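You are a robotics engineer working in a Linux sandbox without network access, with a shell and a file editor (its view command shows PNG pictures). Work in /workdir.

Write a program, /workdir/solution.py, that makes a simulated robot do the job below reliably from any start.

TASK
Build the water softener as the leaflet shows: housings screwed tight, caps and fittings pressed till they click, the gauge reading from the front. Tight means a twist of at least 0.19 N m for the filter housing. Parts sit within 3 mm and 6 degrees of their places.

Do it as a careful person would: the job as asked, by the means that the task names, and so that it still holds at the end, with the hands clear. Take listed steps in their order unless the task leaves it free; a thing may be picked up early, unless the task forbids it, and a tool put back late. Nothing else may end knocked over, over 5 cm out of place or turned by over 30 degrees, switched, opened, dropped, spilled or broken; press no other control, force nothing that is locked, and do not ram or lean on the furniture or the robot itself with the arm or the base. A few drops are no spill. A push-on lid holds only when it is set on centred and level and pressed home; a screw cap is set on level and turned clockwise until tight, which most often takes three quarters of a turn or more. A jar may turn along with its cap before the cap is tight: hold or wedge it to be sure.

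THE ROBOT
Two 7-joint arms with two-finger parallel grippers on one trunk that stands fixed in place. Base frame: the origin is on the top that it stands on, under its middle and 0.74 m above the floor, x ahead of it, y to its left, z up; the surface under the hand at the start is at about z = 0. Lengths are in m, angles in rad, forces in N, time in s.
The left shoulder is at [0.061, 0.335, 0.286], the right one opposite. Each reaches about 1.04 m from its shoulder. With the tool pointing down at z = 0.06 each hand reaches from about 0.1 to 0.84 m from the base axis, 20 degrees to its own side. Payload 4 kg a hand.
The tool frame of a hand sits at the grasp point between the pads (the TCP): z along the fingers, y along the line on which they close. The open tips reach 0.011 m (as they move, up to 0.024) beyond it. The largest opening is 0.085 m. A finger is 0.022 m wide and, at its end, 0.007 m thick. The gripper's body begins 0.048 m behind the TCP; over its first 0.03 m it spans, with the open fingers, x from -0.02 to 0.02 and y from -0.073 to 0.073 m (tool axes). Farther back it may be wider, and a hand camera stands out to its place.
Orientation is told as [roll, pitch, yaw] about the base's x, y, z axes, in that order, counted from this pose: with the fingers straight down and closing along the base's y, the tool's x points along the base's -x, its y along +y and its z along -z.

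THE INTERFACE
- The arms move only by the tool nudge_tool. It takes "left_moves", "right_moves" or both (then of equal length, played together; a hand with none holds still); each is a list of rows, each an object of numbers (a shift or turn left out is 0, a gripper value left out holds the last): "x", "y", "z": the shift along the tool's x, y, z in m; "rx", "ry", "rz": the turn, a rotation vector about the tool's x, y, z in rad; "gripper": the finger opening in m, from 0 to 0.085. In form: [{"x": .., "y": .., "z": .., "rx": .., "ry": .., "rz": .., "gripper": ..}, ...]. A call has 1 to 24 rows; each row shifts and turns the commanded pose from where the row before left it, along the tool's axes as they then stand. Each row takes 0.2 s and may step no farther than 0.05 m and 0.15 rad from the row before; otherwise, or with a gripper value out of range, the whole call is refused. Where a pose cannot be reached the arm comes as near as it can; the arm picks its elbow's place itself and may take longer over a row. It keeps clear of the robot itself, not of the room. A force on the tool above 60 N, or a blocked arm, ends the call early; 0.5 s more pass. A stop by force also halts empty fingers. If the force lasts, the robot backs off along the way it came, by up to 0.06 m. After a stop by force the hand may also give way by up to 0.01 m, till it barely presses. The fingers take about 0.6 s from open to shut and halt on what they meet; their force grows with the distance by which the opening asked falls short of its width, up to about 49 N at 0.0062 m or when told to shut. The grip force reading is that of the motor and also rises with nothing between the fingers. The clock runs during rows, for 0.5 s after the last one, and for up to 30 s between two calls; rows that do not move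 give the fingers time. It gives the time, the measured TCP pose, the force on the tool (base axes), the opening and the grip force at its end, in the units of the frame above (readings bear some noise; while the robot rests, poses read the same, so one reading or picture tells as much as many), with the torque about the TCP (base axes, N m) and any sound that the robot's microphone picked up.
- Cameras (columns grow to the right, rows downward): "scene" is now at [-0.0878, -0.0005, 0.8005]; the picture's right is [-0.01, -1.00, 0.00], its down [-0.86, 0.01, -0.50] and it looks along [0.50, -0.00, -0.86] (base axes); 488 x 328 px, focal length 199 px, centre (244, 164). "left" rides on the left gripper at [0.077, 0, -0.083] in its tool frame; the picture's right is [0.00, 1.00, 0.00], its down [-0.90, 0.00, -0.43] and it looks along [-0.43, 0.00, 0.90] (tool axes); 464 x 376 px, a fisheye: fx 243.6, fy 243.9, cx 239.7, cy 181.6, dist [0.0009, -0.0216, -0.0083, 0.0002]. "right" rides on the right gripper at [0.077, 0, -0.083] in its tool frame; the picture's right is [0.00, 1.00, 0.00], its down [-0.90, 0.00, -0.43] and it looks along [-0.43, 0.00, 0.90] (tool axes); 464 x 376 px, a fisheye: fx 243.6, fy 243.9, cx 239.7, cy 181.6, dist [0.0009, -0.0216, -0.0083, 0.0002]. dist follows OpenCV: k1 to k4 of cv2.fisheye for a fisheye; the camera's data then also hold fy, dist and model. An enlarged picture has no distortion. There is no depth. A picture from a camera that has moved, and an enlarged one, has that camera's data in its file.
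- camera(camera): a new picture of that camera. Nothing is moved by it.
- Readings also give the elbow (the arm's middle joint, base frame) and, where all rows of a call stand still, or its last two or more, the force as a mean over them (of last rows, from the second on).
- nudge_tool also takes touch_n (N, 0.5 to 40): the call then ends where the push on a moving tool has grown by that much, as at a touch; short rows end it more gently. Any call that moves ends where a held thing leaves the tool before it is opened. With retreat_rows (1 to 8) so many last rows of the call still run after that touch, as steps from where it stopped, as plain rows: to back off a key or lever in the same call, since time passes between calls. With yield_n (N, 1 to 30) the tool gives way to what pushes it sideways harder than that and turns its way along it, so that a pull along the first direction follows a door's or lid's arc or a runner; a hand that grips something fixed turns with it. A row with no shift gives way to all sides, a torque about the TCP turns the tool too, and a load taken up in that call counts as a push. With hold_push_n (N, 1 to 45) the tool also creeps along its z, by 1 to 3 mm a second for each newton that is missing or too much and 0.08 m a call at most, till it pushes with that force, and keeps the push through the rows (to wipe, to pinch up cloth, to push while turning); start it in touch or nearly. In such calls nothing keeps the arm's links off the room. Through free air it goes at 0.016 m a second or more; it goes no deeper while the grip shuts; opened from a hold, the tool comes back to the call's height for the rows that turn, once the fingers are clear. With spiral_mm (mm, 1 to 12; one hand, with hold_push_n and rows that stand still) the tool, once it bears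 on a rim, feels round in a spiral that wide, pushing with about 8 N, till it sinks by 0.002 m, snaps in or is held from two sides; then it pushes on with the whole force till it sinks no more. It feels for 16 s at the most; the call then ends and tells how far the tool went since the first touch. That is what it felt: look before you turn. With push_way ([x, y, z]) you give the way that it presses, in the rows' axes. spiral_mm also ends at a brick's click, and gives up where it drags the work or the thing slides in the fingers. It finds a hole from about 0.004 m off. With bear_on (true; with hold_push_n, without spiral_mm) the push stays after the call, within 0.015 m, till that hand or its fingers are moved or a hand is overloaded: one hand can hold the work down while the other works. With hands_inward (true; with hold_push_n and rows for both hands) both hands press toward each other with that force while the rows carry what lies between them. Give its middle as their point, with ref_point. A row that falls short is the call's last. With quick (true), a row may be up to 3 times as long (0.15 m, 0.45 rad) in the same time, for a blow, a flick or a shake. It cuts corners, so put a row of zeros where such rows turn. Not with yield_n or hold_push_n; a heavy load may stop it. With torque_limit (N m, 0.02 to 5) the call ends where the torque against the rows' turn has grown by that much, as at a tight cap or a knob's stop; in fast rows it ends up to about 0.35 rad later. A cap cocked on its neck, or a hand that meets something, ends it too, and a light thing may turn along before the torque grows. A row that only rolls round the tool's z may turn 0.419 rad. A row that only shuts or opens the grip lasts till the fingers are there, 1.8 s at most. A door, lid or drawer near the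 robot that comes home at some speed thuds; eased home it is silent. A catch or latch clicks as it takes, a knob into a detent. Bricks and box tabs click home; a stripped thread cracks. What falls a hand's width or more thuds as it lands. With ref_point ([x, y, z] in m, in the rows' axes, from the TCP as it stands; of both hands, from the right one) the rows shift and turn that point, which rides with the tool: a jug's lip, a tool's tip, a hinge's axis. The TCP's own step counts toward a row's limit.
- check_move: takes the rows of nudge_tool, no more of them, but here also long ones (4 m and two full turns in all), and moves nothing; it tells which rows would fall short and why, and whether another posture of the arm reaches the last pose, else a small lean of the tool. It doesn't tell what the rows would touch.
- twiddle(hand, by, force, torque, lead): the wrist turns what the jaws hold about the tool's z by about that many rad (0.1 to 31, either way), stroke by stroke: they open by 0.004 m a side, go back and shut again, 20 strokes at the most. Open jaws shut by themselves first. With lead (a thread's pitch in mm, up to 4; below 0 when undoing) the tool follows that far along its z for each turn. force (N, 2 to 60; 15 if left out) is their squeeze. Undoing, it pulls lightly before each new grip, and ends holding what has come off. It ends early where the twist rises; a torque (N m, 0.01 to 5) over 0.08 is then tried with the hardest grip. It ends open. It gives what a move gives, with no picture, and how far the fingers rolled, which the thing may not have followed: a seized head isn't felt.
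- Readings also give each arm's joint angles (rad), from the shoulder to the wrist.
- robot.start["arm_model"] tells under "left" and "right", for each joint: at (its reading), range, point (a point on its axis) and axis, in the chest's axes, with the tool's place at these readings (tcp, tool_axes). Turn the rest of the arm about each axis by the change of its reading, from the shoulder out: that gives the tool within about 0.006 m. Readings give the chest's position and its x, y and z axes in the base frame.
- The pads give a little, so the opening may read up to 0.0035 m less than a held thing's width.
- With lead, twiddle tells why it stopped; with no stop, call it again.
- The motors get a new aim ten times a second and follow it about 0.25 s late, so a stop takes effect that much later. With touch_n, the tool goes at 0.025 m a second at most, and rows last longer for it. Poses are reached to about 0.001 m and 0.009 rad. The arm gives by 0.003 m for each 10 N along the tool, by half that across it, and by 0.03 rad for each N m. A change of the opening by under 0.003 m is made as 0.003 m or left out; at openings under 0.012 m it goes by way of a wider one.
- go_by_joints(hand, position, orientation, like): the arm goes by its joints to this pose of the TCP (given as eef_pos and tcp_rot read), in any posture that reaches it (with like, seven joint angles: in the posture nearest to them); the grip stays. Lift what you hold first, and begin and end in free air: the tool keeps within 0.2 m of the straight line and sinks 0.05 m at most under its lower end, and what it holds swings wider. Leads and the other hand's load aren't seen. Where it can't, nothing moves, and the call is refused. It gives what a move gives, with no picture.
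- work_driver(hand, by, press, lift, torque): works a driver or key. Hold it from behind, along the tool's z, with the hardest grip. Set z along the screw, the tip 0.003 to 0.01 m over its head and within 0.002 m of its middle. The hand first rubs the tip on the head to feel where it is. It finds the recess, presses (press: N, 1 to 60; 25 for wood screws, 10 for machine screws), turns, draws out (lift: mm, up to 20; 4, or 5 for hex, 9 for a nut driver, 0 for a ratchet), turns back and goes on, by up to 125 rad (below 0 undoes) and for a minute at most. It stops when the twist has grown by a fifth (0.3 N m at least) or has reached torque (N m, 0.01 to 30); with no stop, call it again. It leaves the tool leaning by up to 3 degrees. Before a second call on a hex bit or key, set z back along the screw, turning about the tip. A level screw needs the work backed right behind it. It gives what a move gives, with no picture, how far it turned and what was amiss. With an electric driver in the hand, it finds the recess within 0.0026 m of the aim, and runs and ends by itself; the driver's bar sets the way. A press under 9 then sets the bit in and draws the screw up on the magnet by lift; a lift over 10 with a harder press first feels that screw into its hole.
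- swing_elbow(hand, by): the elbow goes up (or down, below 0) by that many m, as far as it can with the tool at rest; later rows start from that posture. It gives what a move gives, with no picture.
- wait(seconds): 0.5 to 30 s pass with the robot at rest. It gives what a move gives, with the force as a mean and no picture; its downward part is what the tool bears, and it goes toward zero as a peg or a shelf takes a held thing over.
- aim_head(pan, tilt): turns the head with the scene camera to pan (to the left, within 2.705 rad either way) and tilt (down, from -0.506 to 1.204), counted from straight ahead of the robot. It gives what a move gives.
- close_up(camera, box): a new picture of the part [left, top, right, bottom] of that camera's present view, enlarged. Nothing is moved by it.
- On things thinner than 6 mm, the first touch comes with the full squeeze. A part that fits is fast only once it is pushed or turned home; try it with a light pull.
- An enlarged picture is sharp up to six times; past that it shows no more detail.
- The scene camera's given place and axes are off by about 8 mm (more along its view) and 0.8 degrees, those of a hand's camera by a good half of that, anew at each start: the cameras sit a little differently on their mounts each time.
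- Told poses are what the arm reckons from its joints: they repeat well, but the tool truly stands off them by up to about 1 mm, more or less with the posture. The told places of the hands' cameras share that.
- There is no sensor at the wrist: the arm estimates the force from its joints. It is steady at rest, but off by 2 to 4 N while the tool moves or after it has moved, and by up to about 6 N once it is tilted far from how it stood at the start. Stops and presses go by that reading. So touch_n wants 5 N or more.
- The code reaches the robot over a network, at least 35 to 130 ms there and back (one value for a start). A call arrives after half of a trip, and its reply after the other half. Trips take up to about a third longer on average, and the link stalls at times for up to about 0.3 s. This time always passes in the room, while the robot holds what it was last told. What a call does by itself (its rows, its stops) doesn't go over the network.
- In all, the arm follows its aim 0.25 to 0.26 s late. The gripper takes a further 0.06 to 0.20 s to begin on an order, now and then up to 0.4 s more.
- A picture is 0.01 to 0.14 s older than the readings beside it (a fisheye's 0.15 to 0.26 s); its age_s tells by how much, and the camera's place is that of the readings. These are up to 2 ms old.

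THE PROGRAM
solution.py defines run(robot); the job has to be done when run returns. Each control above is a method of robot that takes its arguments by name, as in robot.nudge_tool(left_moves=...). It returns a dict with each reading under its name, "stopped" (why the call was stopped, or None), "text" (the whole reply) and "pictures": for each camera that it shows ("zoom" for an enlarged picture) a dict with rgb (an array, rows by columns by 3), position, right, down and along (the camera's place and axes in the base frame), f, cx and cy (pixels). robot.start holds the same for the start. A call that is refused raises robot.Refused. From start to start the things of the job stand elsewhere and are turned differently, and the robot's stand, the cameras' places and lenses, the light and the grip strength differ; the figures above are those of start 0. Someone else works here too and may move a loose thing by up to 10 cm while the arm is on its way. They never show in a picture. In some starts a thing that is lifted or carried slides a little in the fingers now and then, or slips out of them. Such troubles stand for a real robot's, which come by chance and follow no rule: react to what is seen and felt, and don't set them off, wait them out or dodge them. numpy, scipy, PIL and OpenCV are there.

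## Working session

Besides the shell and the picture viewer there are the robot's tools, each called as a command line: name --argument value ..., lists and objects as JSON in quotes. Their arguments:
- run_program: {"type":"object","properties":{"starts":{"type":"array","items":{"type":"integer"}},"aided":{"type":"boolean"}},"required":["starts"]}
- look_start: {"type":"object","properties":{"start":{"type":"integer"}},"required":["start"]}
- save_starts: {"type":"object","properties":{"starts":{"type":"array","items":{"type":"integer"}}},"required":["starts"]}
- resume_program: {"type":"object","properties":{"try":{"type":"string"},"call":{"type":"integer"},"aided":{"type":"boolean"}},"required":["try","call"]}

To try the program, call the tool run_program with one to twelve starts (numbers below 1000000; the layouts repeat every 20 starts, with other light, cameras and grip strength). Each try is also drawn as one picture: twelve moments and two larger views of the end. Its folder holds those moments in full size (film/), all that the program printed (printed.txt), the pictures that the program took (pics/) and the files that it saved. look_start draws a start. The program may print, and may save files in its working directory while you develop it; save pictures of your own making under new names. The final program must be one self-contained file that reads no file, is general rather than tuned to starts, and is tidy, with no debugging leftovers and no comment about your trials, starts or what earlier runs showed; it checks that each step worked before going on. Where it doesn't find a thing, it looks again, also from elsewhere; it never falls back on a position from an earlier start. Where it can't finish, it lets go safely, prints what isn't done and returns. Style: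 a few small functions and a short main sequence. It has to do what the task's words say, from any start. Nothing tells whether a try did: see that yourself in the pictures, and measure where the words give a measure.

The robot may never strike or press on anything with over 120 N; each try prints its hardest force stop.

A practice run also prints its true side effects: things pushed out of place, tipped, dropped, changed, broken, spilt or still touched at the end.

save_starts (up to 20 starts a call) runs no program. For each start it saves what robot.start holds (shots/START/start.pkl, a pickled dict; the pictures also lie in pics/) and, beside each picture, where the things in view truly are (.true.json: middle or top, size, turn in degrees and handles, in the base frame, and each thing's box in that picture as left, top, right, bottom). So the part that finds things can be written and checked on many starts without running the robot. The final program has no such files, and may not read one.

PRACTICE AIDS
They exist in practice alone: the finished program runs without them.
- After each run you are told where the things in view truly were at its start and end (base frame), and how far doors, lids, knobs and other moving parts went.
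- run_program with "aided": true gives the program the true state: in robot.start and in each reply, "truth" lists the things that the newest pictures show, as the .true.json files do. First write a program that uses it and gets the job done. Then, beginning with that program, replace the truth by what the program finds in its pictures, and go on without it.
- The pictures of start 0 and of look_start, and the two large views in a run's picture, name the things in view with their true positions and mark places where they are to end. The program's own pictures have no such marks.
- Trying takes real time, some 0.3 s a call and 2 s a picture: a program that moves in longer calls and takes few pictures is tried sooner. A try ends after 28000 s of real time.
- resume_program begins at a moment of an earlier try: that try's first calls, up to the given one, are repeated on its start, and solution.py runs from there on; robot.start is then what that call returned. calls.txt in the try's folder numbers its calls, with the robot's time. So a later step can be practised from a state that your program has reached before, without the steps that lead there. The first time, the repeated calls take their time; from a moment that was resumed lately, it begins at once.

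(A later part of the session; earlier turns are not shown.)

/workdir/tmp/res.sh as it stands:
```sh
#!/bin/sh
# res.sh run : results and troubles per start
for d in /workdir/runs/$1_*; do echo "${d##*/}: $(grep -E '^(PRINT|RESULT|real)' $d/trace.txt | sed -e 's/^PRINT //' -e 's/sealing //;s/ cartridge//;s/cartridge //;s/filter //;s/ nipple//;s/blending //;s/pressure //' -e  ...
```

run_program --starts '[40,42,43,46,52,55,56,59]' --aided true

```text
start 40: the program ran to its end; ended at 1344 s after 637 calls; force stops 0; side effects: none; picture: runs/028_start40/film.png
truly, at the start (base frame, m): softener base middle [0.409, -0.153, 0.043], turned 131.0 degrees; sealing ring middle [0.177, -0.014, 0.009], turned -45.0 degrees; sediment cartridge middle [0.269, 0.078, 0.041], turned -45.0 degrees; sealing ring middle [0.124, 0.039, 0.009], turned -45.0 degrees; resin cartridge middle [0.216, 0.131, 0.041], turned -45.0 degrees; sealing ring middle [0.071, 0.092, 0.009], turned -45.0 degrees; carbon cartridge middle [0.163, 0.184, 0.041], turned -45.0 degrees; cartridge cap middle [0.221, 0.03, 0.011], turned -45.0 degrees; filter housing middle [0.662, -0.309, 0.06], turned -49.0 degrees; cartridge cap middle [0.168, 0.083, 0.011], turned -45.0 degrees; filter housing middle [0.73, -0.372, 0.06], turned -49.0 degrees; cartridge cap middle [0.115, 0.136, 0.011], turned -45.0 degrees; filter housing middle [0.75, -0.265, 0.06], turned -49.0 degrees; inlet nipple middle [0.398, -0.375, 0.009], turned -60.0 degrees; outlet nipple middle [0.458, -0.426, 0.009], turned 97.0 degrees; pressure gauge middle [0.66, -0.443, 0.015], turned -49.0 degrees
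truly, at the end (base frame, m): softener base middle [0.408, -0.153, 0.043], turned 130.0 degrees; sealing ring middle [0.445, -0.24, 0.051], turned -125.0 degrees; sediment cartridge middle [0.444, -0.24, 0.092], turned -139.0 degrees; sealing ring middle [0.387, -0.172, 0.051], turned -125.0 degrees; resin cartridge middle [0.386, -0.172, 0.092], turned -80.0 degrees; sealing ring middle [0.328, -0.103, 0.051], turned -51.0 degrees; carbon cartridge middle [0.328, -0.104, 0.092], turned -107.0 degrees; cartridge cap middle [0.444, -0.24, 0.128], turned -50.0 degrees; filter housing middle [0.445, -0.24, 0.09], turned -66.0 degrees; cartridge cap middle [0.386, -0.172, 0.128], turned -50.0 degrees; filter housing middle [0.328, -0.103, 0.09], turned 9.0 degrees; cartridge cap middle [0.328, -0.104, 0.128], turned -50.0 degrees; filter housing middle [0.386, -0.171, 0.09], turned -67.0 degrees; inlet nipple middle [0.515, -0.213, 0.056], turned 162.0 degrees; outlet nipple middle [0.366, -0.038, 0.056], turned -154.0 degrees; pressure gauge middle [0.466, -0.156, 0.045], turned 132.0 degrees
The water softener is built.

start 42: the program ran to its end; ended at 1227 s after 582 calls; force stops 0; side effects: none; picture: runs/028_start42/film.png
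truly, at the start (base frame, m): softener base middle [0.433, -0.192, 0.043], turned -175.0 degrees; sealing ring middle [0.177, -0.014, 0.009], turned -45.0 degrees; sediment cartridge middle [0.269, 0.078, 0.041], turned -45.0 degrees; sealing ring middle [0.124, 0.039, 0.009], turned -45.0 degrees; resin cartridge middle [0.216, 0.131, 0.041], turned -45.0 degrees; sealing ring middle [0.071, 0.092, 0.009], turned -45.0 degrees; carbon cartridge middle [0.163, 0.184, 0.041], turned -45.0 degrees; cartridge cap middle [0.221, 0.03, 0.011], turned -45.0 degrees; filter housing middle [0.685, -0.311, 0.06], turned -48.0 degrees; cartridge cap middle [0.168, 0.083, 0.011], turned -45.0 degrees; filter housing middle [0.754, -0.373, 0.06], turned -48.0 degrees; cartridge cap middle [0.115, 0.136, 0.011], turned -45.0 degrees; filter housing middle [0.773, -0.266, 0.06], turned -48.0 degrees; inlet nipple middle [0.47, -0.479, 0.009], turned -19.0 degrees; outlet nipple middle [0.523, -0.454, 0.009], turned -176.0 degrees; pressure gauge middle [0.684, -0.445, 0.015], turned -48.0 degrees
truly, at the end (base frame, m): softener base middle [0.433, -0.192, 0.043], turned -177.0 degrees; sealing ring middle [0.524, -0.216, 0.051], turned -118.0 degrees; sediment cartridge middle [0.524, -0.215, 0.092], turned -132.0 degrees; sealing ring middle [0.435, -0.22, 0.051], turned -131.0 degrees; resin cartridge middle [0.435, -0.22, 0.092], turned -147.0 degrees; sealing ring middle [0.345, -0.225, 0.051], turned -42.0 degrees; carbon cartridge middle [0.345, -0.225, 0.092], turned 33.0 degrees; cartridge cap middle [0.524, -0.215, 0.128], turned 33.0 degrees; filter housing middle [0.524, -0.216, 0.09], turned -59.0 degrees; cartridge cap middle [0.435, -0.22, 0.128], turned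 -42.0 degrees; filter housing middle [0.345, -0.225, 0.09], turned -60.0 degrees; cartridge cap middle [0.345, -0.225, 0.128], turned 33.0 degrees; filter housing middle [0.434, -0.22, 0.09], turned -29.0 degrees; inlet nipple middle [0.546, -0.144, 0.056], turned -103.0 degrees; outlet nipple middle [0.316, -0.155, 0.056], turned -26.0 degrees; pressure gauge middle [0.471, -0.147, 0.045], turned -176.0 degrees
The water softener is built.

start 43: the program ran to its end; ended at 1349 s after 638 calls; force stops 0; side effects: none; picture: runs/028_start43/film.png
truly, at the start (base frame, m): softener base middle [0.444, 0.158, 0.043], turned 48.0 degrees; sealing ring middle [0.552, 0.389, 0.009], turned -135.0 degrees; sediment cartridge middle [0.643, 0.297, 0.041], turned -135.0 degrees; sealing ring middle [0.605, 0.442, 0.009], turned -135.0 degrees; resin cartridge middle [0.697, 0.35, 0.041], turned -135.0 degrees; sealing ring middle [0.658, 0.495, 0.009], turned -135.0 degrees; carbon cartridge middle [0.75, 0.403, 0.041], turned -135.0 degrees; cartridge cap middle [0.595, 0.345, 0.011], turned -135.0 degrees; filter housing middle [0.224, -0.099, 0.06], turned -133.0 degrees; cartridge cap middle [0.648, 0.398, 0.011], turned -135.0 degrees; filter housing middle [0.169, -0.173, 0.06], turned -133.0 degrees; cartridge cap middle [0.701, 0.451, 0.011], turned -135.0 degrees; filter housing middle [0.277, -0.182, 0.06], turned -133.0 degrees; inlet nipple middle [0.185, 0.216, 0.009], turned -100.0 degrees; outlet nipple middle [0.108, -0.033, 0.013], turned 48.0 degrees; pressure gauge middle [0.09, -0.111, 0.015], turned -133.0 degrees
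truly, at the end (base frame, m): softener base middle [0.443, 0.158, 0.043], turned 46.0 degrees; sediment cartridge middle [0.361, 0.112, 0.092], turned -164.0 degrees; resin cartridge middle [0.424, 0.177, 0.092], turned -164.0 degrees; sealing ring middle [0.486, 0.242, 0.051], turned -164.0 degrees; carbon cartridge middle [0.486, 0.243, 0.092], turned -164.0 degrees; filter housing middle [0.361, 0.112, 0.09], turned -132.0 degrees; cartridge cap middle [0.424, 0.177, 0.128], turned -179.0 degrees; filter housing middle [0.486, 0.242, 0.09], turned -12.0 degrees; cartridge cap middle [0.486, 0.243, 0.128], turned -164.0 degrees; filter housing middle [0.423, 0.177, 0.09], turned -106.0 degrees; inlet nipple middle [0.395, 0.045, 0.056], turned 166.0 degrees; outlet nipple middle [0.126, -0.051, 0.012], turned 135.0 degrees; pressure gauge middle [0.108, -0.131, 0.015], turned -135.0 degrees; blending knob middle [0.088, -0.193, 0.014], turned -135.0 degrees; parts tray middle [0.2, -0.18, 0.006], turned -135.0 degrees
Stopped, as the outlet nipple could not be fitted. Not done: outlet nipple, blending knob, pressure gauge.

start 46: the program ran to its end; ended at 1474 s after 725 calls; force stops 0; side effects: none; picture: runs/028_start46/film.png
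truly, at the start (base frame, m): softener base middle [0.228, 0.036, 0.043], turned -114.0 degrees; sealing ring middle [0.215, 0.265, 0.009], turned -90.0 degrees; sediment cartridge middle [0.345, 0.265, 0.041], turned -90.0 degrees; sealing ring middle [0.215, 0.34, 0.009], turned -90.0 degrees; resin cartridge middle [0.345, 0.34, 0.041], turned -90.0 degrees; sealing ring middle [0.215, 0.415, 0.009], turned -90.0 degrees; carbon cartridge middle [0.345, 0.415, 0.041], turned -90.0 degrees; cartridge cap middle [0.277, 0.265, 0.011], turned -90.0 degrees; filter housing middle [0.312, -0.3, 0.06], turned -90.0 degrees; cartridge cap middle [0.277, 0.34, 0.011], turned -90.0 degrees; filter housing middle [0.322, -0.392, 0.06], turned -90.0 degrees; cartridge cap middle [0.277, 0.415, 0.011], turned -90.0 degrees; filter housing middle [0.407, -0.325, 0.06], turned -90.0 degrees; inlet nipple middle [0.13, -0.218, 0.009], turned -174.0 degrees; outlet nipple middle [0.186, -0.271, 0.013], turned 69.0 degrees; pressure gauge middle [0.222, -0.4, 0.015], turned -90.0 degrees
truly, at the end (base frame, m): softener base middle [0.227, 0.036, 0.043], turned -114.0 degrees; sediment cartridge middle [0.289, 0.107, 0.092], turned -144.0 degrees; resin cartridge middle [0.254, 0.025, 0.092], turned -159.0 degrees; carbon cartridge middle [0.217, -0.057, 0.092], turned 171.0 degrees; cartridge cap middle [0.289, 0.107, 0.128], turned -84.0 degrees; filter housing middle [0.29, 0.107, 0.09], turned -56.0 degrees; cartridge cap middle [0.254, 0.025, 0.128], turned -83.0 degrees; filter housing middle [0.217, -0.057, 0.09], turned 53.0 degrees; cartridge cap middle [0.217, -0.057, 0.128], turned -75.0 degrees; filter housing middle [0.253, 0.025, 0.09], turned -5.0 degrees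; inlet nipple middle [0.235, 0.159, 0.056], turned 17.0 degrees; outlet nipple middle [0.185, -0.271, 0.012], turned 159.0 degrees; pressure gauge middle [0.222, -0.4, 0.015], turned -90.0 degrees; blending knob middle [0.252, -0.458, 0.014], turned -90.0 degrees; parts tray middle [0.322, -0.37, 0.006], turned -90.0 degrees; tea towel middle [0.134, -0.85, 0.012], its own corners [[-0.009, -0.711, 0.001], [0.01, -0.954, 0.001], [0.262, -0.977, 0.001], [0.259, -0.745, 0.001]], 48% lying open
Stopped, as the outlet nipple could not be fitted. Not done: outlet nipple, blending knob, pressure gauge.

start 52: the program ran to its end; ended at 2475 s after 1404 calls; force stops 0; side effects: none; picture: runs/028_start52/film.png
truly, at the start (base frame, m): softener base middle [0.178, 0.063, 0.043], turned -99.0 degrees; sealing ring middle [0.165, 0.315, 0.009], turned -90.0 degrees; sediment cartridge middle [0.295, 0.315, 0.041], turned -90.0 degrees; sealing ring middle [0.165, 0.39, 0.009], turned -90.0 degrees; resin cartridge middle [0.295, 0.39, 0.041], turned -90.0 degrees; sealing ring middle [0.165, 0.465, 0.009], turned -90.0 degrees; carbon cartridge middle [0.295, 0.465, 0.041], turned -90.0 degrees; cartridge cap middle [0.227, 0.315, 0.011], turned -90.0 degrees; filter housing middle [0.269, -0.243, 0.06], turned -88.0 degrees; cartridge cap middle [0.227, 0.39, 0.011], turned -90.0 degrees; filter housing middle [0.282, -0.334, 0.06], turned -88.0 degrees; cartridge cap middle [0.227, 0.465, 0.011], turned -90.0 degrees; filter housing middle [0.365, -0.264, 0.06], turned -88.0 degrees; inlet nipple middle [0.114, -0.123, 0.009], turned 59.0 degrees; outlet nipple middle [0.026, -0.184, 0.009], turned -127.0 degrees; pressure gauge middle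 [0.183, -0.346, 0.015], turned -88.0 degrees
truly, at the end (base frame, m): softener base middle [0.178, 0.063, 0.043], turned -100.0 degrees; sealing ring middle [0.22, 0.148, 0.051], turned -69.0 degrees; sediment cartridge middle [0.221, 0.147, 0.092], turned -85.0 degrees; sealing ring middle [0.206, 0.059, 0.051], turned -114.0 degrees; resin cartridge middle [0.205, 0.059, 0.092], turned -84.0 degrees; sealing ring middle [0.19, -0.03, 0.051], turned -100.0 degrees; carbon cartridge middle [0.19, -0.03, 0.092], turned 96.0 degrees; cartridge cap middle [0.221, 0.147, 0.128], turned -85.0 degrees; filter housing middle [0.22, 0.147, 0.09], turned 8.0 degrees; cartridge cap middle [0.205, 0.059, 0.128], turned -70.0 degrees; filter housing middle [0.19, -0.03, 0.09], turned 37.0 degrees; cartridge cap middle [0.19, -0.03, 0.128], turned -69.0 degrees; filter housing middle [0.205, 0.058, 0.09], turned 10.0 degrees; inlet nipple middle [0.155, 0.184, 0.057], turned -174.0 degrees; outlet nipple middle [0.026, -0.184, 0.009], turned -127.0 degrees; pressure gauge middle [0.183, -0.346, 0.015], turned -88.0 degrees
Stopped, as the inlet nipple could not be fitted. Not done: inlet nipple, outlet nipple, blending knob, pressure gauge.

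start 55: the program ran to its end; ended at 1252 s after 669 calls; force stops 0; side effects: none; picture: runs/028_start55/film.png
truly, at the start (base frame, m): softener base middle [0.209, 0.033, 0.043], turned -112.0 degrees; sealing ring middle [0.165, 0.315, 0.009], turned -90.0 degrees; sediment cartridge middle [0.295, 0.315, 0.041], turned -90.0 degrees; sealing ring middle [0.165, 0.39, 0.009], turned -90.0 degrees; resin cartridge middle [0.295, 0.39, 0.041], turned -90.0 degrees; sealing ring middle [0.165, 0.465, 0.009], turned -90.0 degrees; carbon cartridge middle [0.295, 0.465, 0.041], turned -90.0 degrees; cartridge cap middle [0.227, 0.315, 0.011], turned -90.0 degrees; filter housing middle [0.265, -0.22, 0.06], turned -90.0 degrees; cartridge cap middle [0.227, 0.39, 0.011], turned -90.0 degrees; filter housing middle [0.275, -0.312, 0.06], turned -90.0 degrees; cartridge cap middle [0.227, 0.465, 0.011], turned -90.0 degrees; filter housing middle [0.36, -0.245, 0.06], turned -90.0 degrees; inlet nipple middle [0.048, -0.241, 0.009], turned -38.0 degrees; outlet nipple middle [0.199, -0.222, 0.013], turned 28.0 degrees; pressure gauge middle [0.175, -0.32, 0.015], turned -90.0 degrees
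truly, at the end (base frame, m): softener base middle [0.209, 0.034, 0.043], turned -112.0 degrees; sediment cartridge middle [0.27, 0.106, 0.092], turned -88.0 degrees; resin cartridge middle [0.235, 0.023, 0.092], turned -98.0 degrees; sealing ring middle [0.201, -0.06, 0.051], turned -112.0 degrees; carbon cartridge middle [0.201, -0.06, 0.092], turned 83.0 degrees; cartridge cap middle [0.27, 0.106, 0.128], turned -82.0 degrees; filter housing middle [0.269, 0.106, 0.09], turned -64.0 degrees; cartridge cap middle [0.235, 0.023, 0.128], turned -83.0 degrees; filter housing middle [0.201, -0.06, 0.09], turned -41.0 degrees; cartridge cap middle [0.201, -0.06, 0.128], turned -67.0 degrees; filter housing middle [0.235, 0.023, 0.09], turned -6.0 degrees; inlet nipple middle [0.048, -0.241, 0.009], turned -38.0 degrees; outlet nipple middle [0.2, -0.223, 0.013], turned -62.0 degrees; pressure gauge middle [0.175, -0.32, 0.015], turned -90.0 degrees; blending knob middle [0.205, -0.378, 0.014], turned -90.0 degrees; parts tray middle [0.275, -0.29, 0.006], turned -90.0 degrees
Stopped, as the inlet nipple could not be fitted. Not done: inlet nipple, outlet nipple, blending knob, pressure gauge.

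start 56: the program ran to its end; ended at 1252 s after 624 calls; force stops 0; side effects: none; picture: runs/028_start56/film.png
truly, at the start (base frame, m): softener base middle [0.387, -0.191, 0.043], turned -55.0 degrees; sealing ring middle [0.177, -0.014, 0.009], turned -45.0 degrees; sediment cartridge middle [0.269, 0.078, 0.041], turned -45.0 degrees; sealing ring middle [0.124, 0.039, 0.009], turned -45.0 degrees; resin cartridge middle [0.216, 0.131, 0.041], turned -45.0 degrees; sealing ring middle [0.071, 0.092, 0.009], turned -45.0 degrees; carbon cartridge middle [0.163, 0.184, 0.041], turned -45.0 degrees; cartridge cap middle [0.221, 0.03, 0.011], turned -45.0 degrees; filter housing middle [0.672, -0.343, 0.06], turned -55.0 degrees; cartridge cap middle [0.168, 0.083, 0.011], turned -45.0 degrees; filter housing middle [0.733, -0.413, 0.06], turned -55.0 degrees; cartridge cap middle [0.115, 0.136, 0.011], turned -45.0 degrees; filter housing middle [0.765, -0.309, 0.06], turned -55.0 degrees; inlet nipple middle [0.377, -0.39, 0.009], turned 126.0 degrees; outlet nipple middle [0.479, -0.368, 0.009], turned -147.0 degrees; pressure gauge middle [0.655, -0.476, 0.015], turned -55.0 degrees
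truly, at the end (base frame, m): softener base middle [0.387, -0.19, 0.043], turned -55.0 degrees; sealing ring middle [0.359, -0.1, 0.051], turned -55.0 degrees; sediment cartridge middle [0.358, -0.101, 0.092], turned -84.0 degrees; sealing ring middle [0.41, -0.175, 0.051], turned -146.0 degrees; resin cartridge middle [0.41, -0.174, 0.092], turned -70.0 degrees; sealing ring middle [0.462, -0.247, 0.051], turned -40.0 degrees; carbon cartridge middle [0.462, -0.248, 0.092], turned -101.0 degrees; cartridge cap middle [0.358, -0.101, 0.128], turned -85.0 degrees; filter housing middle [0.359, -0.1, 0.09], turned -1.0 degrees; cartridge cap middle [0.41, -0.174, 0.128], turned -70.0 degrees; filter housing middle [0.462, -0.248, 0.09], turned 26.0 degrees; cartridge cap middle [0.462, -0.248, 0.128], turned -115.0 degrees; filter housing middle [0.41, -0.174, 0.09], turned 13.0 degrees; inlet nipple middle [0.286, -0.121, 0.056], turned -101.0 degrees; outlet nipple middle [0.418, -0.309, 0.056], turned 140.0 degrees; pressure gauge middle [0.329, -0.182, 0.045], turned -55.0 degrees
The water softener is built.

start 59: the program ran to its end; ended at 1340 s after 674 calls; force stops 0; side effects: none; picture: runs/028_start59/film.png
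truly, at the start (base frame, m): softener base middle [0.209, 0.064, 0.043], turned -95.0 degrees; sealing ring middle [0.214, 0.317, 0.009], turned -90.0 degrees; sediment cartridge middle [0.344, 0.318, 0.041], turned -90.0 degrees; sealing ring middle [0.213, 0.392, 0.009], turned -90.0 degrees; resin cartridge middle [0.343, 0.393, 0.041], turned -90.0 degrees; sealing ring middle [0.213, 0.467, 0.009], turned -90.0 degrees; carbon cartridge middle [0.343, 0.468, 0.041], turned -90.0 degrees; cartridge cap middle [0.276, 0.318, 0.011], turned -90.0 degrees; filter housing middle [0.315, -0.22, 0.06], turned -90.0 degrees; cartridge cap middle [0.275, 0.393, 0.011], turned -90.0 degrees; filter housing middle [0.325, -0.312, 0.06], turned -90.0 degrees; cartridge cap middle [0.275, 0.468, 0.011], turned -90.0 degrees; filter housing middle [0.41, -0.245, 0.06], turned -90.0 degrees; inlet nipple middle [0.091, -0.08, 0.009], turned 102.0 degrees; outlet nipple middle [0.203, -0.243, 0.013], turned 124.0 degrees; pressure gauge middle [0.225, -0.32, 0.015], turned -90.0 degrees
truly, at the end (base frame, m): softener base middle [0.21, 0.064, 0.043], turned -95.0 degrees; sediment cartridge middle [0.245, 0.151, 0.092], turned -170.0 degrees; resin cartridge middle [0.237, 0.062, 0.092], turned -174.0 degrees; carbon cartridge middle [0.23, -0.027, 0.092], turned 101.0 degrees; cartridge cap middle [0.245, 0.151, 0.128], turned -80.0 degrees; filter housing middle [0.245, 0.152, 0.09], turned -63.0 degrees; cartridge cap middle [0.237, 0.062, 0.128], turned -84.0 degrees; filter housing middle [0.23, -0.028, 0.09], turned -32.0 degrees; cartridge cap middle [0.23, -0.027, 0.128], turned -79.0 degrees; filter housing middle [0.237, 0.062, 0.09], turned 25.0 degrees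; inlet nipple middle [0.176, 0.182, 0.056], turned 157.0 degrees; outlet nipple middle [0.157, -0.047, 0.056], turned 27.0 degrees; pressure gauge middle [0.17, 0.108, 0.045], turned -94.0 degrees; blending knob middle [0.163, 0.028, 0.044], turned 101.0 degrees; tea towel middle [0.134, -0.8, 0.012], its own corners [[-0.009, -0.661, 0.001], [0.009, -0.904, 0.001], [0.262, -0.928, 0.001], [0.259, -0.695, 0.001]], 48% lying open; leaflet middle [0.535, 0.05, 0.133], turned -90.0 degrees
The water softener is built.
```

```bash
cd /workdir && tmp/res.sh 028 | cut -c1-900; cat tmp/ctx.sh
```

```text
028_start40: BUILT;real 2352 cpu 183;
028_start42: BUILT;real 2264 cpu 168;
028_start43: outlet: noclose;outlet: blocked;10 outlet: noclose;Stopped, as the outlet could not be fitted Not done: outlet nipple, knob, gauge;real 2105 cpu 189;
028_start46: cap: gone;inlet: regrasp;12 outlet: blocked;Stopped, as the outlet could not be fitted Not done: outlet nipple, knob, gauge;real 2221 cpu 217;
028_start52: housing: gone;12 inlet: it did not click;Stopped, as the inlet could not be fitted Not done: inlet nipple, outlet nipple, knob, gauge;real 4986 cpu 209;
028_start55: ring: gone;inlet: blocked;inlet: gone;10 inlet: blocked;Stopped, as the inlet could not be fitted Not done: inlet nipple, outlet nipple, knob, gauge;real 1950 cpu 225;
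028_start56: BUILT;real 2156 cpu 177;
028_start59: ring: gone;2 outlet: regrasp;BUILT;real 2145 cpu 179;
#!/bin/sh
# ctx.sh run pattern before after
grep -v picture /workdir/runs/$1/trace.txt | grep -n -E -m ${5:-9} -B $3 -A $4 "$2" | sed -e 's/stopped in row [0-9]* ([a-z]* hand): //' -e "s/{'touch_n': 8} //" -e "s/{'off': [0-9.]*} //" -e 's/, /,/g' -e 's/  */ /g' | cut -c1-210
```

```bash
cd /workdir && tmp/ctx.sh 028_start43 "PRINT" 14 3 3; echo; tmp/ctx.sh 028_start46 "PRINT outlet" 14 3 3
```

```text
393-468 1015.8 L push<press<place<bring {'hold_push_n': 2} [0.3954,0.0441,0.0672] [-0.002,0.005,2.119] F [2.2,-3.5,1.9] w 0.0165 41.8 
394-469 1016.8 L grip<release<place<bring [0.3939,0.0448,0.0664] [-0.005,-0.004,2.119] F [0.1,-1.7,-1.2] w 0.03 0.1 
395-470 1018.0 L slide<rise<place<bring [0.394,0.0451,0.1148] [-0.005,-0.002,2.119] F [-0.7,0.0,-0.7] w 0.03 0.0 
396-== plan outlet nipple left aside cost 9.9 width 0.017 lean 0.75 0.82 [0.6576 0.4945 0.004 ] cpu 162
397-471 1020.9 L slide<travel<go<approach [0.3941,0.0444,0.1803] [-0.005,-0.002,2.119] F [0.5,-0.8,-1.3] w 0.03 0.1 
398-472 1023.0 L swing<travel<go<approach [0.3749,0.0089,0.1809] [0.332,-0.309,2.922] F [0.9,0.9,-3.3] w 0.03 0.1 
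399-473 1025.9 L swing<travel<go<approach [0.1133,-0.0255,0.1811] [0.002,-0.751,-2.312] F [-0.2,0.4,-1.4] w 0.03 0.1 
400-474 1027.3 L slide<travel<go<approach [0.114,-0.026,0.1007] [0.003,-0.752,-2.314] F [-0.7,0.3,-1.3] w 0.03 0.0 
401-475 1028.2 L grip<approach<pick<bring [0.1139,-0.0259,0.1005] [0.003,-0.752,-2.314] F [-0.7,0.4,-1.2] w 0.03 0.0 
402- examine outlet nipple 1 0.56 [ 0.1053 -0.0324 0.0125] tilt 90 | err -0.7 -0.4 -0.5 true tilt 90
403-478 1032.4 L slide<approach<pick<bring [0.1116,-0.0264,0.056] [-0.003,-0.749,-2.306] F [1.7,0.8,-0.4] w 0.03 0.1 
404- examine outlet nipple 2 0.48 [ 0.1053 -0.0325 0.0125] tilt 90 | err -0.7 -0.5 -0.5 true tilt 90
405-481 1036.0 L slide<approach<pick<bring [0.1103,-0.0264,0.0309] [-0.005,-0.749,-2.304] F [-1.3,0.3,-1.5] w 0.03 0.1 
406-482 1041.7 L grip<pick<bring [0.1102,-0.0262,0.0311] [-0.007,-0.749,-2.302] F [-1.0,0.5,-0.9] w 0.0191 52.0 
407:PRINT outlet nipple: the fingers did not close on it
408-483 1042.7 L grip<recover [0.1105,-0.0265,0.0311] [0.002,-0.75,-2.308] F [0.2,0.7,-2.3] w 0.0307 0.0 
409-484 1044.1 L slide<rise<recover [0.111,-0.0255,0.0918] [0.002,-0.75,-2.308] F [-0.2,1.7,-3.0] w 0.0307 0.1 
410-== plan outlet nipple right aside cost 12.4 width 0.017 lean 0.75 0.82 [0.6962 0.3493 0.004 ] cpu 165
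411-485 1047.0 L slide<travel<make_room<go [0.1096,-0.0252,0.1712] [0.002,-0.749,-2.307] F [0.9,1.4,-3.1] w 0.0307 0.0 
412-486 1050.5 L swing<travel<make_room<go [0.4395,0.1528,0.2171] [0.49,-0.239,-2.967] F [-0.2,0.8,-2.3] w 0.0307 0.1 
413-487 1053.5 L swing<travel<make_room<go [0.4414,0.6519,0.2998] [0.0,0.002,3.141] F [0.6,0.0,-1.5] w 0.0307 0.0 
414-488 1060.7 R swing<travel<go<approach [0.1106,-0.0265,0.1408] [-0.002,-0.751,-2.307] F [1.0,-1.0,-0.9] w 0.0719 0.1 
415-489 1061.6 R slide<travel<go<approach [0.1107,-0.0262,0.1003] [-0.002,-0.754,-2.307] F [0.4,-0.2,-1.7] w 0.0719 0.0 
416-490 1062.8 R grip<approach<pick<bring [0.1107,-0.0261,0.1006] [-0.002,-0.753,-2.307] F [0.7,-0.7,-1.6] w 0.0314 0.0 
417- examine outlet nipple 1 0.57 [ 0.1103 -0.0364 0.0125] tilt 90 | err -0.7 -0.4 0.5 true tilt 90
418-493 1067.2 R slide<approach<pick<bring [0.1164,-0.0305,0.0563] [0.005,-0.747,-2.337] F [-0.5,-0.1,-0.6] w 0.0314 0.1 
419- examine outlet nipple 2 0.46 [ 0.1103 -0.0366 0.0125] tilt 90 | err -0.7 -0.6 0.5 true tilt 90
420-496 1071.1 R slide<approach<pick<bring [0.1162,-0.03,0.0349] [0.004,-0.747,-2.337] F [0.3,-1.6,-1.0] w 0.0317 0.2 STOP touch 
421:PRINT outlet nipple: the hand did not get round it
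422-497 1072.3 R grip<recover [0.1162,-0.03,0.0349] [0.004,-0.747,-2.337] F [0.6,-2.6,-1.0] w 0.0436 0.1 
423-498 1073.8 R slide<rise<recover [0.1159,-0.0305,0.0954] [0.004,-0.745,-2.337] F [-0.7,-2.1,-2.2] w 0.0436 0.1 
424-== plan outlet nipple right aside cost 29.9 width 0.017 lean 0.75 0.82 [0.6962 0.3493 0.004 ] cpu 167
425-499 1076.3 R slide<travel<go<approach [0.116,-0.0301,0.1555] [0.003,-0.743,-2.337] F [1.7,-1.8,-1.2] w 0.0436 0.0 
426-500 1077.2 R swing<travel<go<approach [0.116,-0.0298,0.1553] [0.003,-0.747,-2.337] F [1.7,-1.2,-1.7] w 0.0436 0.1 
427-501 1078.2 R slide<travel<go<approach [0.1161,-0.0305,0.1006] [0.003,-0.75,-2.337] F [-0.1,-0.2,-0.2] w 0.0436 0.1 
428-502 1079.3 R grip<approach<pick<bring [0.1162,-0.0305,0.1009] [0.004,-0.747,-2.337] F [0.0,-0.2,-0.4] w 0.0317 0.0 
429- examine outlet nipple 1 0.55 [ 0.1103 -0.0368 0.0125] tilt 90 | err -0.7 -0.8 -0.5 true tilt 90
430-505 1083.5 R slide<approach<pick<bring [0.1161,-0.0307,0.0553] [-0.003,-0.756,-2.332] F [1.1,0.7,-1.2] w 0.0317 0.0 
431- examine outlet nipple 2 0.46 [ 0.1105 -0.0369 0.0125] tilt 90 | err -0.5 -0.9 -0.5 true tilt 90
432-508 1087.1 R slide<approach<pick<bring [0.1155,-0.0313,0.0313] [0.002,-0.751,-2.335] F [-1.4,-0.8,0.2] w 0.0317 0.3 
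433-509 1092.7 R grip<pick<bring [0.1156,-0.0314,0.0314] [-0.002,-0.751,-2.33] F [-0.7,-1.8,0.5] w 0.0191 51.2 
434:PRINT outlet nipple: the fingers did not close on it
435-510 1093.8 R grip<recover [0.116,-0.0313,0.0312] [-0.002,-0.75,-2.339] F [-0.8,-1.0,0.1] w 0.0314 0.0 
436-511 1095.2 R slide<rise<recover [0.116,-0.0312,0.0913] [-0.002,-0.747,-2.34] F [-1.5,-1.5,-0.9] w 0.0314 0.1 
437-== plan outlet nipple left aside cost 34.2 width 0.017 lean 0.75 0.82 [0.6576 0.4945 0.004 ] cpu 169

450-532 1114.7 L push<press<place<bring {'hold_push_n': 35} [0.2353,0.1581,0.0674] [-0.002,-0.005,-1.203] F [-4.2,1.4,34.1] w 0.0168 46.4 {'heard': 'snap'}
451-533 1116.7 L push<press<place<bring {'hold_push_n': 2} [0.2354,0.158,0.0674] [-0.004,-0.003,-1.204] F [-2.2,-0.1,0.8] w 0.0168 45.2 
452-534 1117.9 L grip<release<place<bring [0.2354,0.158,0.0674] [-0.004,-0.003,-1.204] F [-1.7,-0.1,0.1] w 0.0313 0.2 
453-535 1119.0 L slide<rise<place<bring [0.2354,0.1585,0.1151] [-0.002,-0.003,-1.204] F [0.3,0.6,-0.2] w 0.0313 0.1 
454-== plan outlet nipple right aside cost 13.8 width 0.017 lean 0.6 0.97 [0.3453 0.4163 0.004 ] cpu 189
455-536 1121.5 L slide<travel<make_room<go [0.2361,0.1587,0.1756] [-0.002,-0.005,-1.204] F [-0.6,-0.1,0.9] w 0.0313 0.0 
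456-537 1125.0 L swing<travel<make_room<go [0.2931,0.3914,0.2363] [-0.002,-0.005,-1.128] F [-0.7,-0.3,0.1] w 0.0313 0.1 
457-538 1128.5 L swing<travel<make_room<go [0.1185,0.5419,0.2997] [-0.002,0.0,-1.049] F [0.0,0.6,0.5] w 0.0313 0.1 
458-539 1131.1 R swing<travel<go<approach [0.1879,-0.2639,0.1017] [0.002,-0.597,-1.944] F [-0.3,-2.4,-0.2] w 0.0299 0.0 
459-540 1131.9 R grip<approach<pick<bring [0.1878,-0.2641,0.1021] [0.002,-0.597,-1.944] F [-0.3,-2.1,-0.2] w 0.0299 0.1 
460- examine outlet nipple 1 0.56 [ 0.1853 -0.2699 0.0125] tilt 90 | err 0.3 0.1 0.5 true tilt 90
461-543 1136.1 R slide<approach<pick<bring [0.1876,-0.2652,0.0565] [-0.005,-0.602,-1.94] F [-0.6,-2.9,0.4] w 0.0299 0.1 
462- examine outlet nipple 2 0.45 [ 0.1853 -0.2696 0.0125] tilt 90 | err 0.3 0.4 0.5 true tilt 90
463-546 1139.6 R slide<approach<pick<bring [0.1878,-0.2645,0.0375] [-0.005,-0.602,-1.941] F [-0.3,0.4,1.4] w 0.0299 0.0 STOP touch 
464:PRINT outlet nipple: the hand did not get round it
465-547 1140.6 R grip<recover [0.1877,-0.2645,0.0375] [-0.005,-0.6,-1.941] F [-0.5,-0.1,0.3] w 0.042 0.1 
466-548 1142.0 R slide<rise<recover [0.1876,-0.2644,0.098] [-0.005,-0.599,-1.941] F [-2.1,-2.7,-0.2] w 0.042 0.0 
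467-== plan outlet nipple left aside cost 21.0 width 0.017 lean 0.6 0.97 [ 0.4064 -0.3242 0.004 ] cpu 192
468-549 1146.9 R swing<travel<make_room<go [0.3432,-0.395,0.1634] [0.061,-0.304,-3.11] F [-1.1,-0.7,-0.9] w 0.042 0.1 
469-550 1150.1 R swing<travel<make_room<go [0.241,-0.6867,0.3001] [-0.002,0.002,2.098] F [-0.7,0.6,0.1] w 0.042 0.0 
470-551 1152.4 L swing<travel<go<approach [0.3452,0.4796,0.2776] [0.159,-0.143,-1.381] F [-0.2,-0.4,0.6] w 0.0313 0.1 
471-552 1155.1 L swing<travel<go<approach [0.4817,0.2484,0.2481] [0.216,-0.332,-1.646] F [-0.4,-1.8,0.6] w 0.0313 0.0 
472-553 1157.5 L swing<travel<go<approach [0.4296,-0.0476,0.2057] [0.168,-0.506,-1.845] F [-0.6,-0.1,-0.6] w 0.0313 0.0 
473-554 1160.0 L swing<travel<go<approach [0.1868,-0.2649,0.1418] [-0.002,-0.597,-1.94] F [-1.0,-1.0,-0.7] w 0.0313 0.0 
474-555 1160.8 L slide<travel<go<approach [0.1876,-0.2642,0.1029] [0.0,-0.599,-1.94] F [-1.4,-2.1,-1.4] w 0.0313 0.0 
475-556 1161.6 L grip<approach<pick<bring [0.1872,-0.264,0.1022] [-0.002,-0.599,-1.94] F [-1.0,-2.3,-1.6] w 0.0313 0.1 
476- examine outlet nipple 1 0.54 [ 0.1856 -0.2713 0.0125] tilt 90 | err 0.6 -1.3 0.5 true tilt 90
477-559 1165.8 L slide<approach<pick<bring [0.1881,-0.2666,0.0569] [-0.002,-0.599,-1.949] F [-1.9,-1.3,0.2] w 0.0313 0.1 
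478- examine outlet nipple 2 0.43 [ 0.1857 -0.2712 0.0125] tilt 90 | err 0.7 -1.2 0.5 true tilt 90
479-562 1169.5 L slide<approach<pick<bring [0.1877,-0.2667,0.0374] [0.0,-0.611,-1.942] F [-1.1,-1.9,6.0] w 0.0316 0.7 
480:PRINT outlet nipple: the hand did not get round it
481-563 1170.9 L grip<recover [0.1874,-0.2666,0.0373] [-0.003,-0.613,-1.941] F [-0.9,-2.8,-2.0] w 0.0432 0.1 
482-564 1172.3 L slide<rise<recover [0.186,-0.2666,0.0926] [0.003,-0.602,-1.946] F [-1.8,-1.1,-1.1] w 0.0432 0.1 
483-== plan outlet nipple right aside cost 33.9 width 0.017 lean 0.6 0.97 [0.3453 0.4163 0.004 ] cpu 194
484-565 1175.1 L slide<travel<make_room<go [0.1866,-0.2668,0.1521] [0.003,-0.601,-1.944] F [0.9,-1.7,-1.9] w 0.0432 0.0 
485-566 1177.4 L swing<travel<make_room<go [0.4318,-0.0453,0.2159] [0.016,-0.538,-1.538] F [-2.0,-1.2,-1.4] w 0.0432 0.1 
486-567 1179.8 L swing<travel<make_room<go [0.4816,0.252,0.2547] [0.018,-0.405,-1.086] F [-1.4,-2.2,-0.3] w 0.0432 0.0 
487-568 1182.3 L swing<travel<make_room<go [0.3442,0.481,0.2801] [0.01,-0.22,-0.574] F [0.6,-2.1,0.0] w 0.0432 0.0 
488-569 1184.5 L swing<travel<make_room<go [0.1191,0.5417,0.3003] [0.003,0.0,-0.003] F [-2.7,0.0,-0.5] w 0.0432 0.1 
489-570 1187.8 R swing<travel<go<approach [0.3418,-0.395,0.1663] [0.059,-0.298,-3.103] F [-0.3,0.2,-0.5] w 0.042 0.0 
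490-571 1191.0 R swing<travel<go<approach [0.1876,-0.2665,0.1018] [0.002,-0.599,-1.944] F [0.4,-1.5,0.8] w 0.042 0.0 
491-572 1192.2 R grip<approach<pick<bring [0.1876,-0.2665,0.1018] [0.002,-0.599,-1.944] F [0.4,-1.5,0.7] w 0.0313 0.0 
492- examine outlet nipple 1 0.57 [ 0.1853 -0.2698 0.0125] tilt 90 | err 0.3 1.2 0.5 true tilt 90
493-575 1196.2 R slide<approach<pick<bring [0.1875,-0.2645,0.0565] [0.002,-0.599,-1.944] F [-1.4,-3.1,-0.3] w 0.0313 0.1 
494- examine outlet nipple 2 0.44 [ 0.1853 -0.2695 0.0125] tilt 90 | err 0.3 1.5 0.5 true tilt 90
495-578 1199.8 R slide<approach<pick<bring [0.1869,-0.2642,0.0373] [-0.009,-0.602,-1.939] F [-1.4,-1.8,0.7] w 0.0313 0.3 STOP touch 
496:PRINT outlet nipple: the hand did not get round it
497-579 1200.8 R grip<recover [0.1868,-0.2642,0.0372] [-0.009,-0.602,-1.939] F [-1.7,-2.2,-0.5] w 0.0432 0.0 
498-580 1202.2 R slide<rise<recover [0.1865,-0.2642,0.0978] [-0.009,-0.599,-1.941] F [-0.6,-2.7,-1.4] w 0.0432 0.0 
499-== plan outlet nipple left aside cost 41.0 width 0.017 lean 0.6 0.97 [ 0.4064 -0.3242 0.004 ] cpu 197
```

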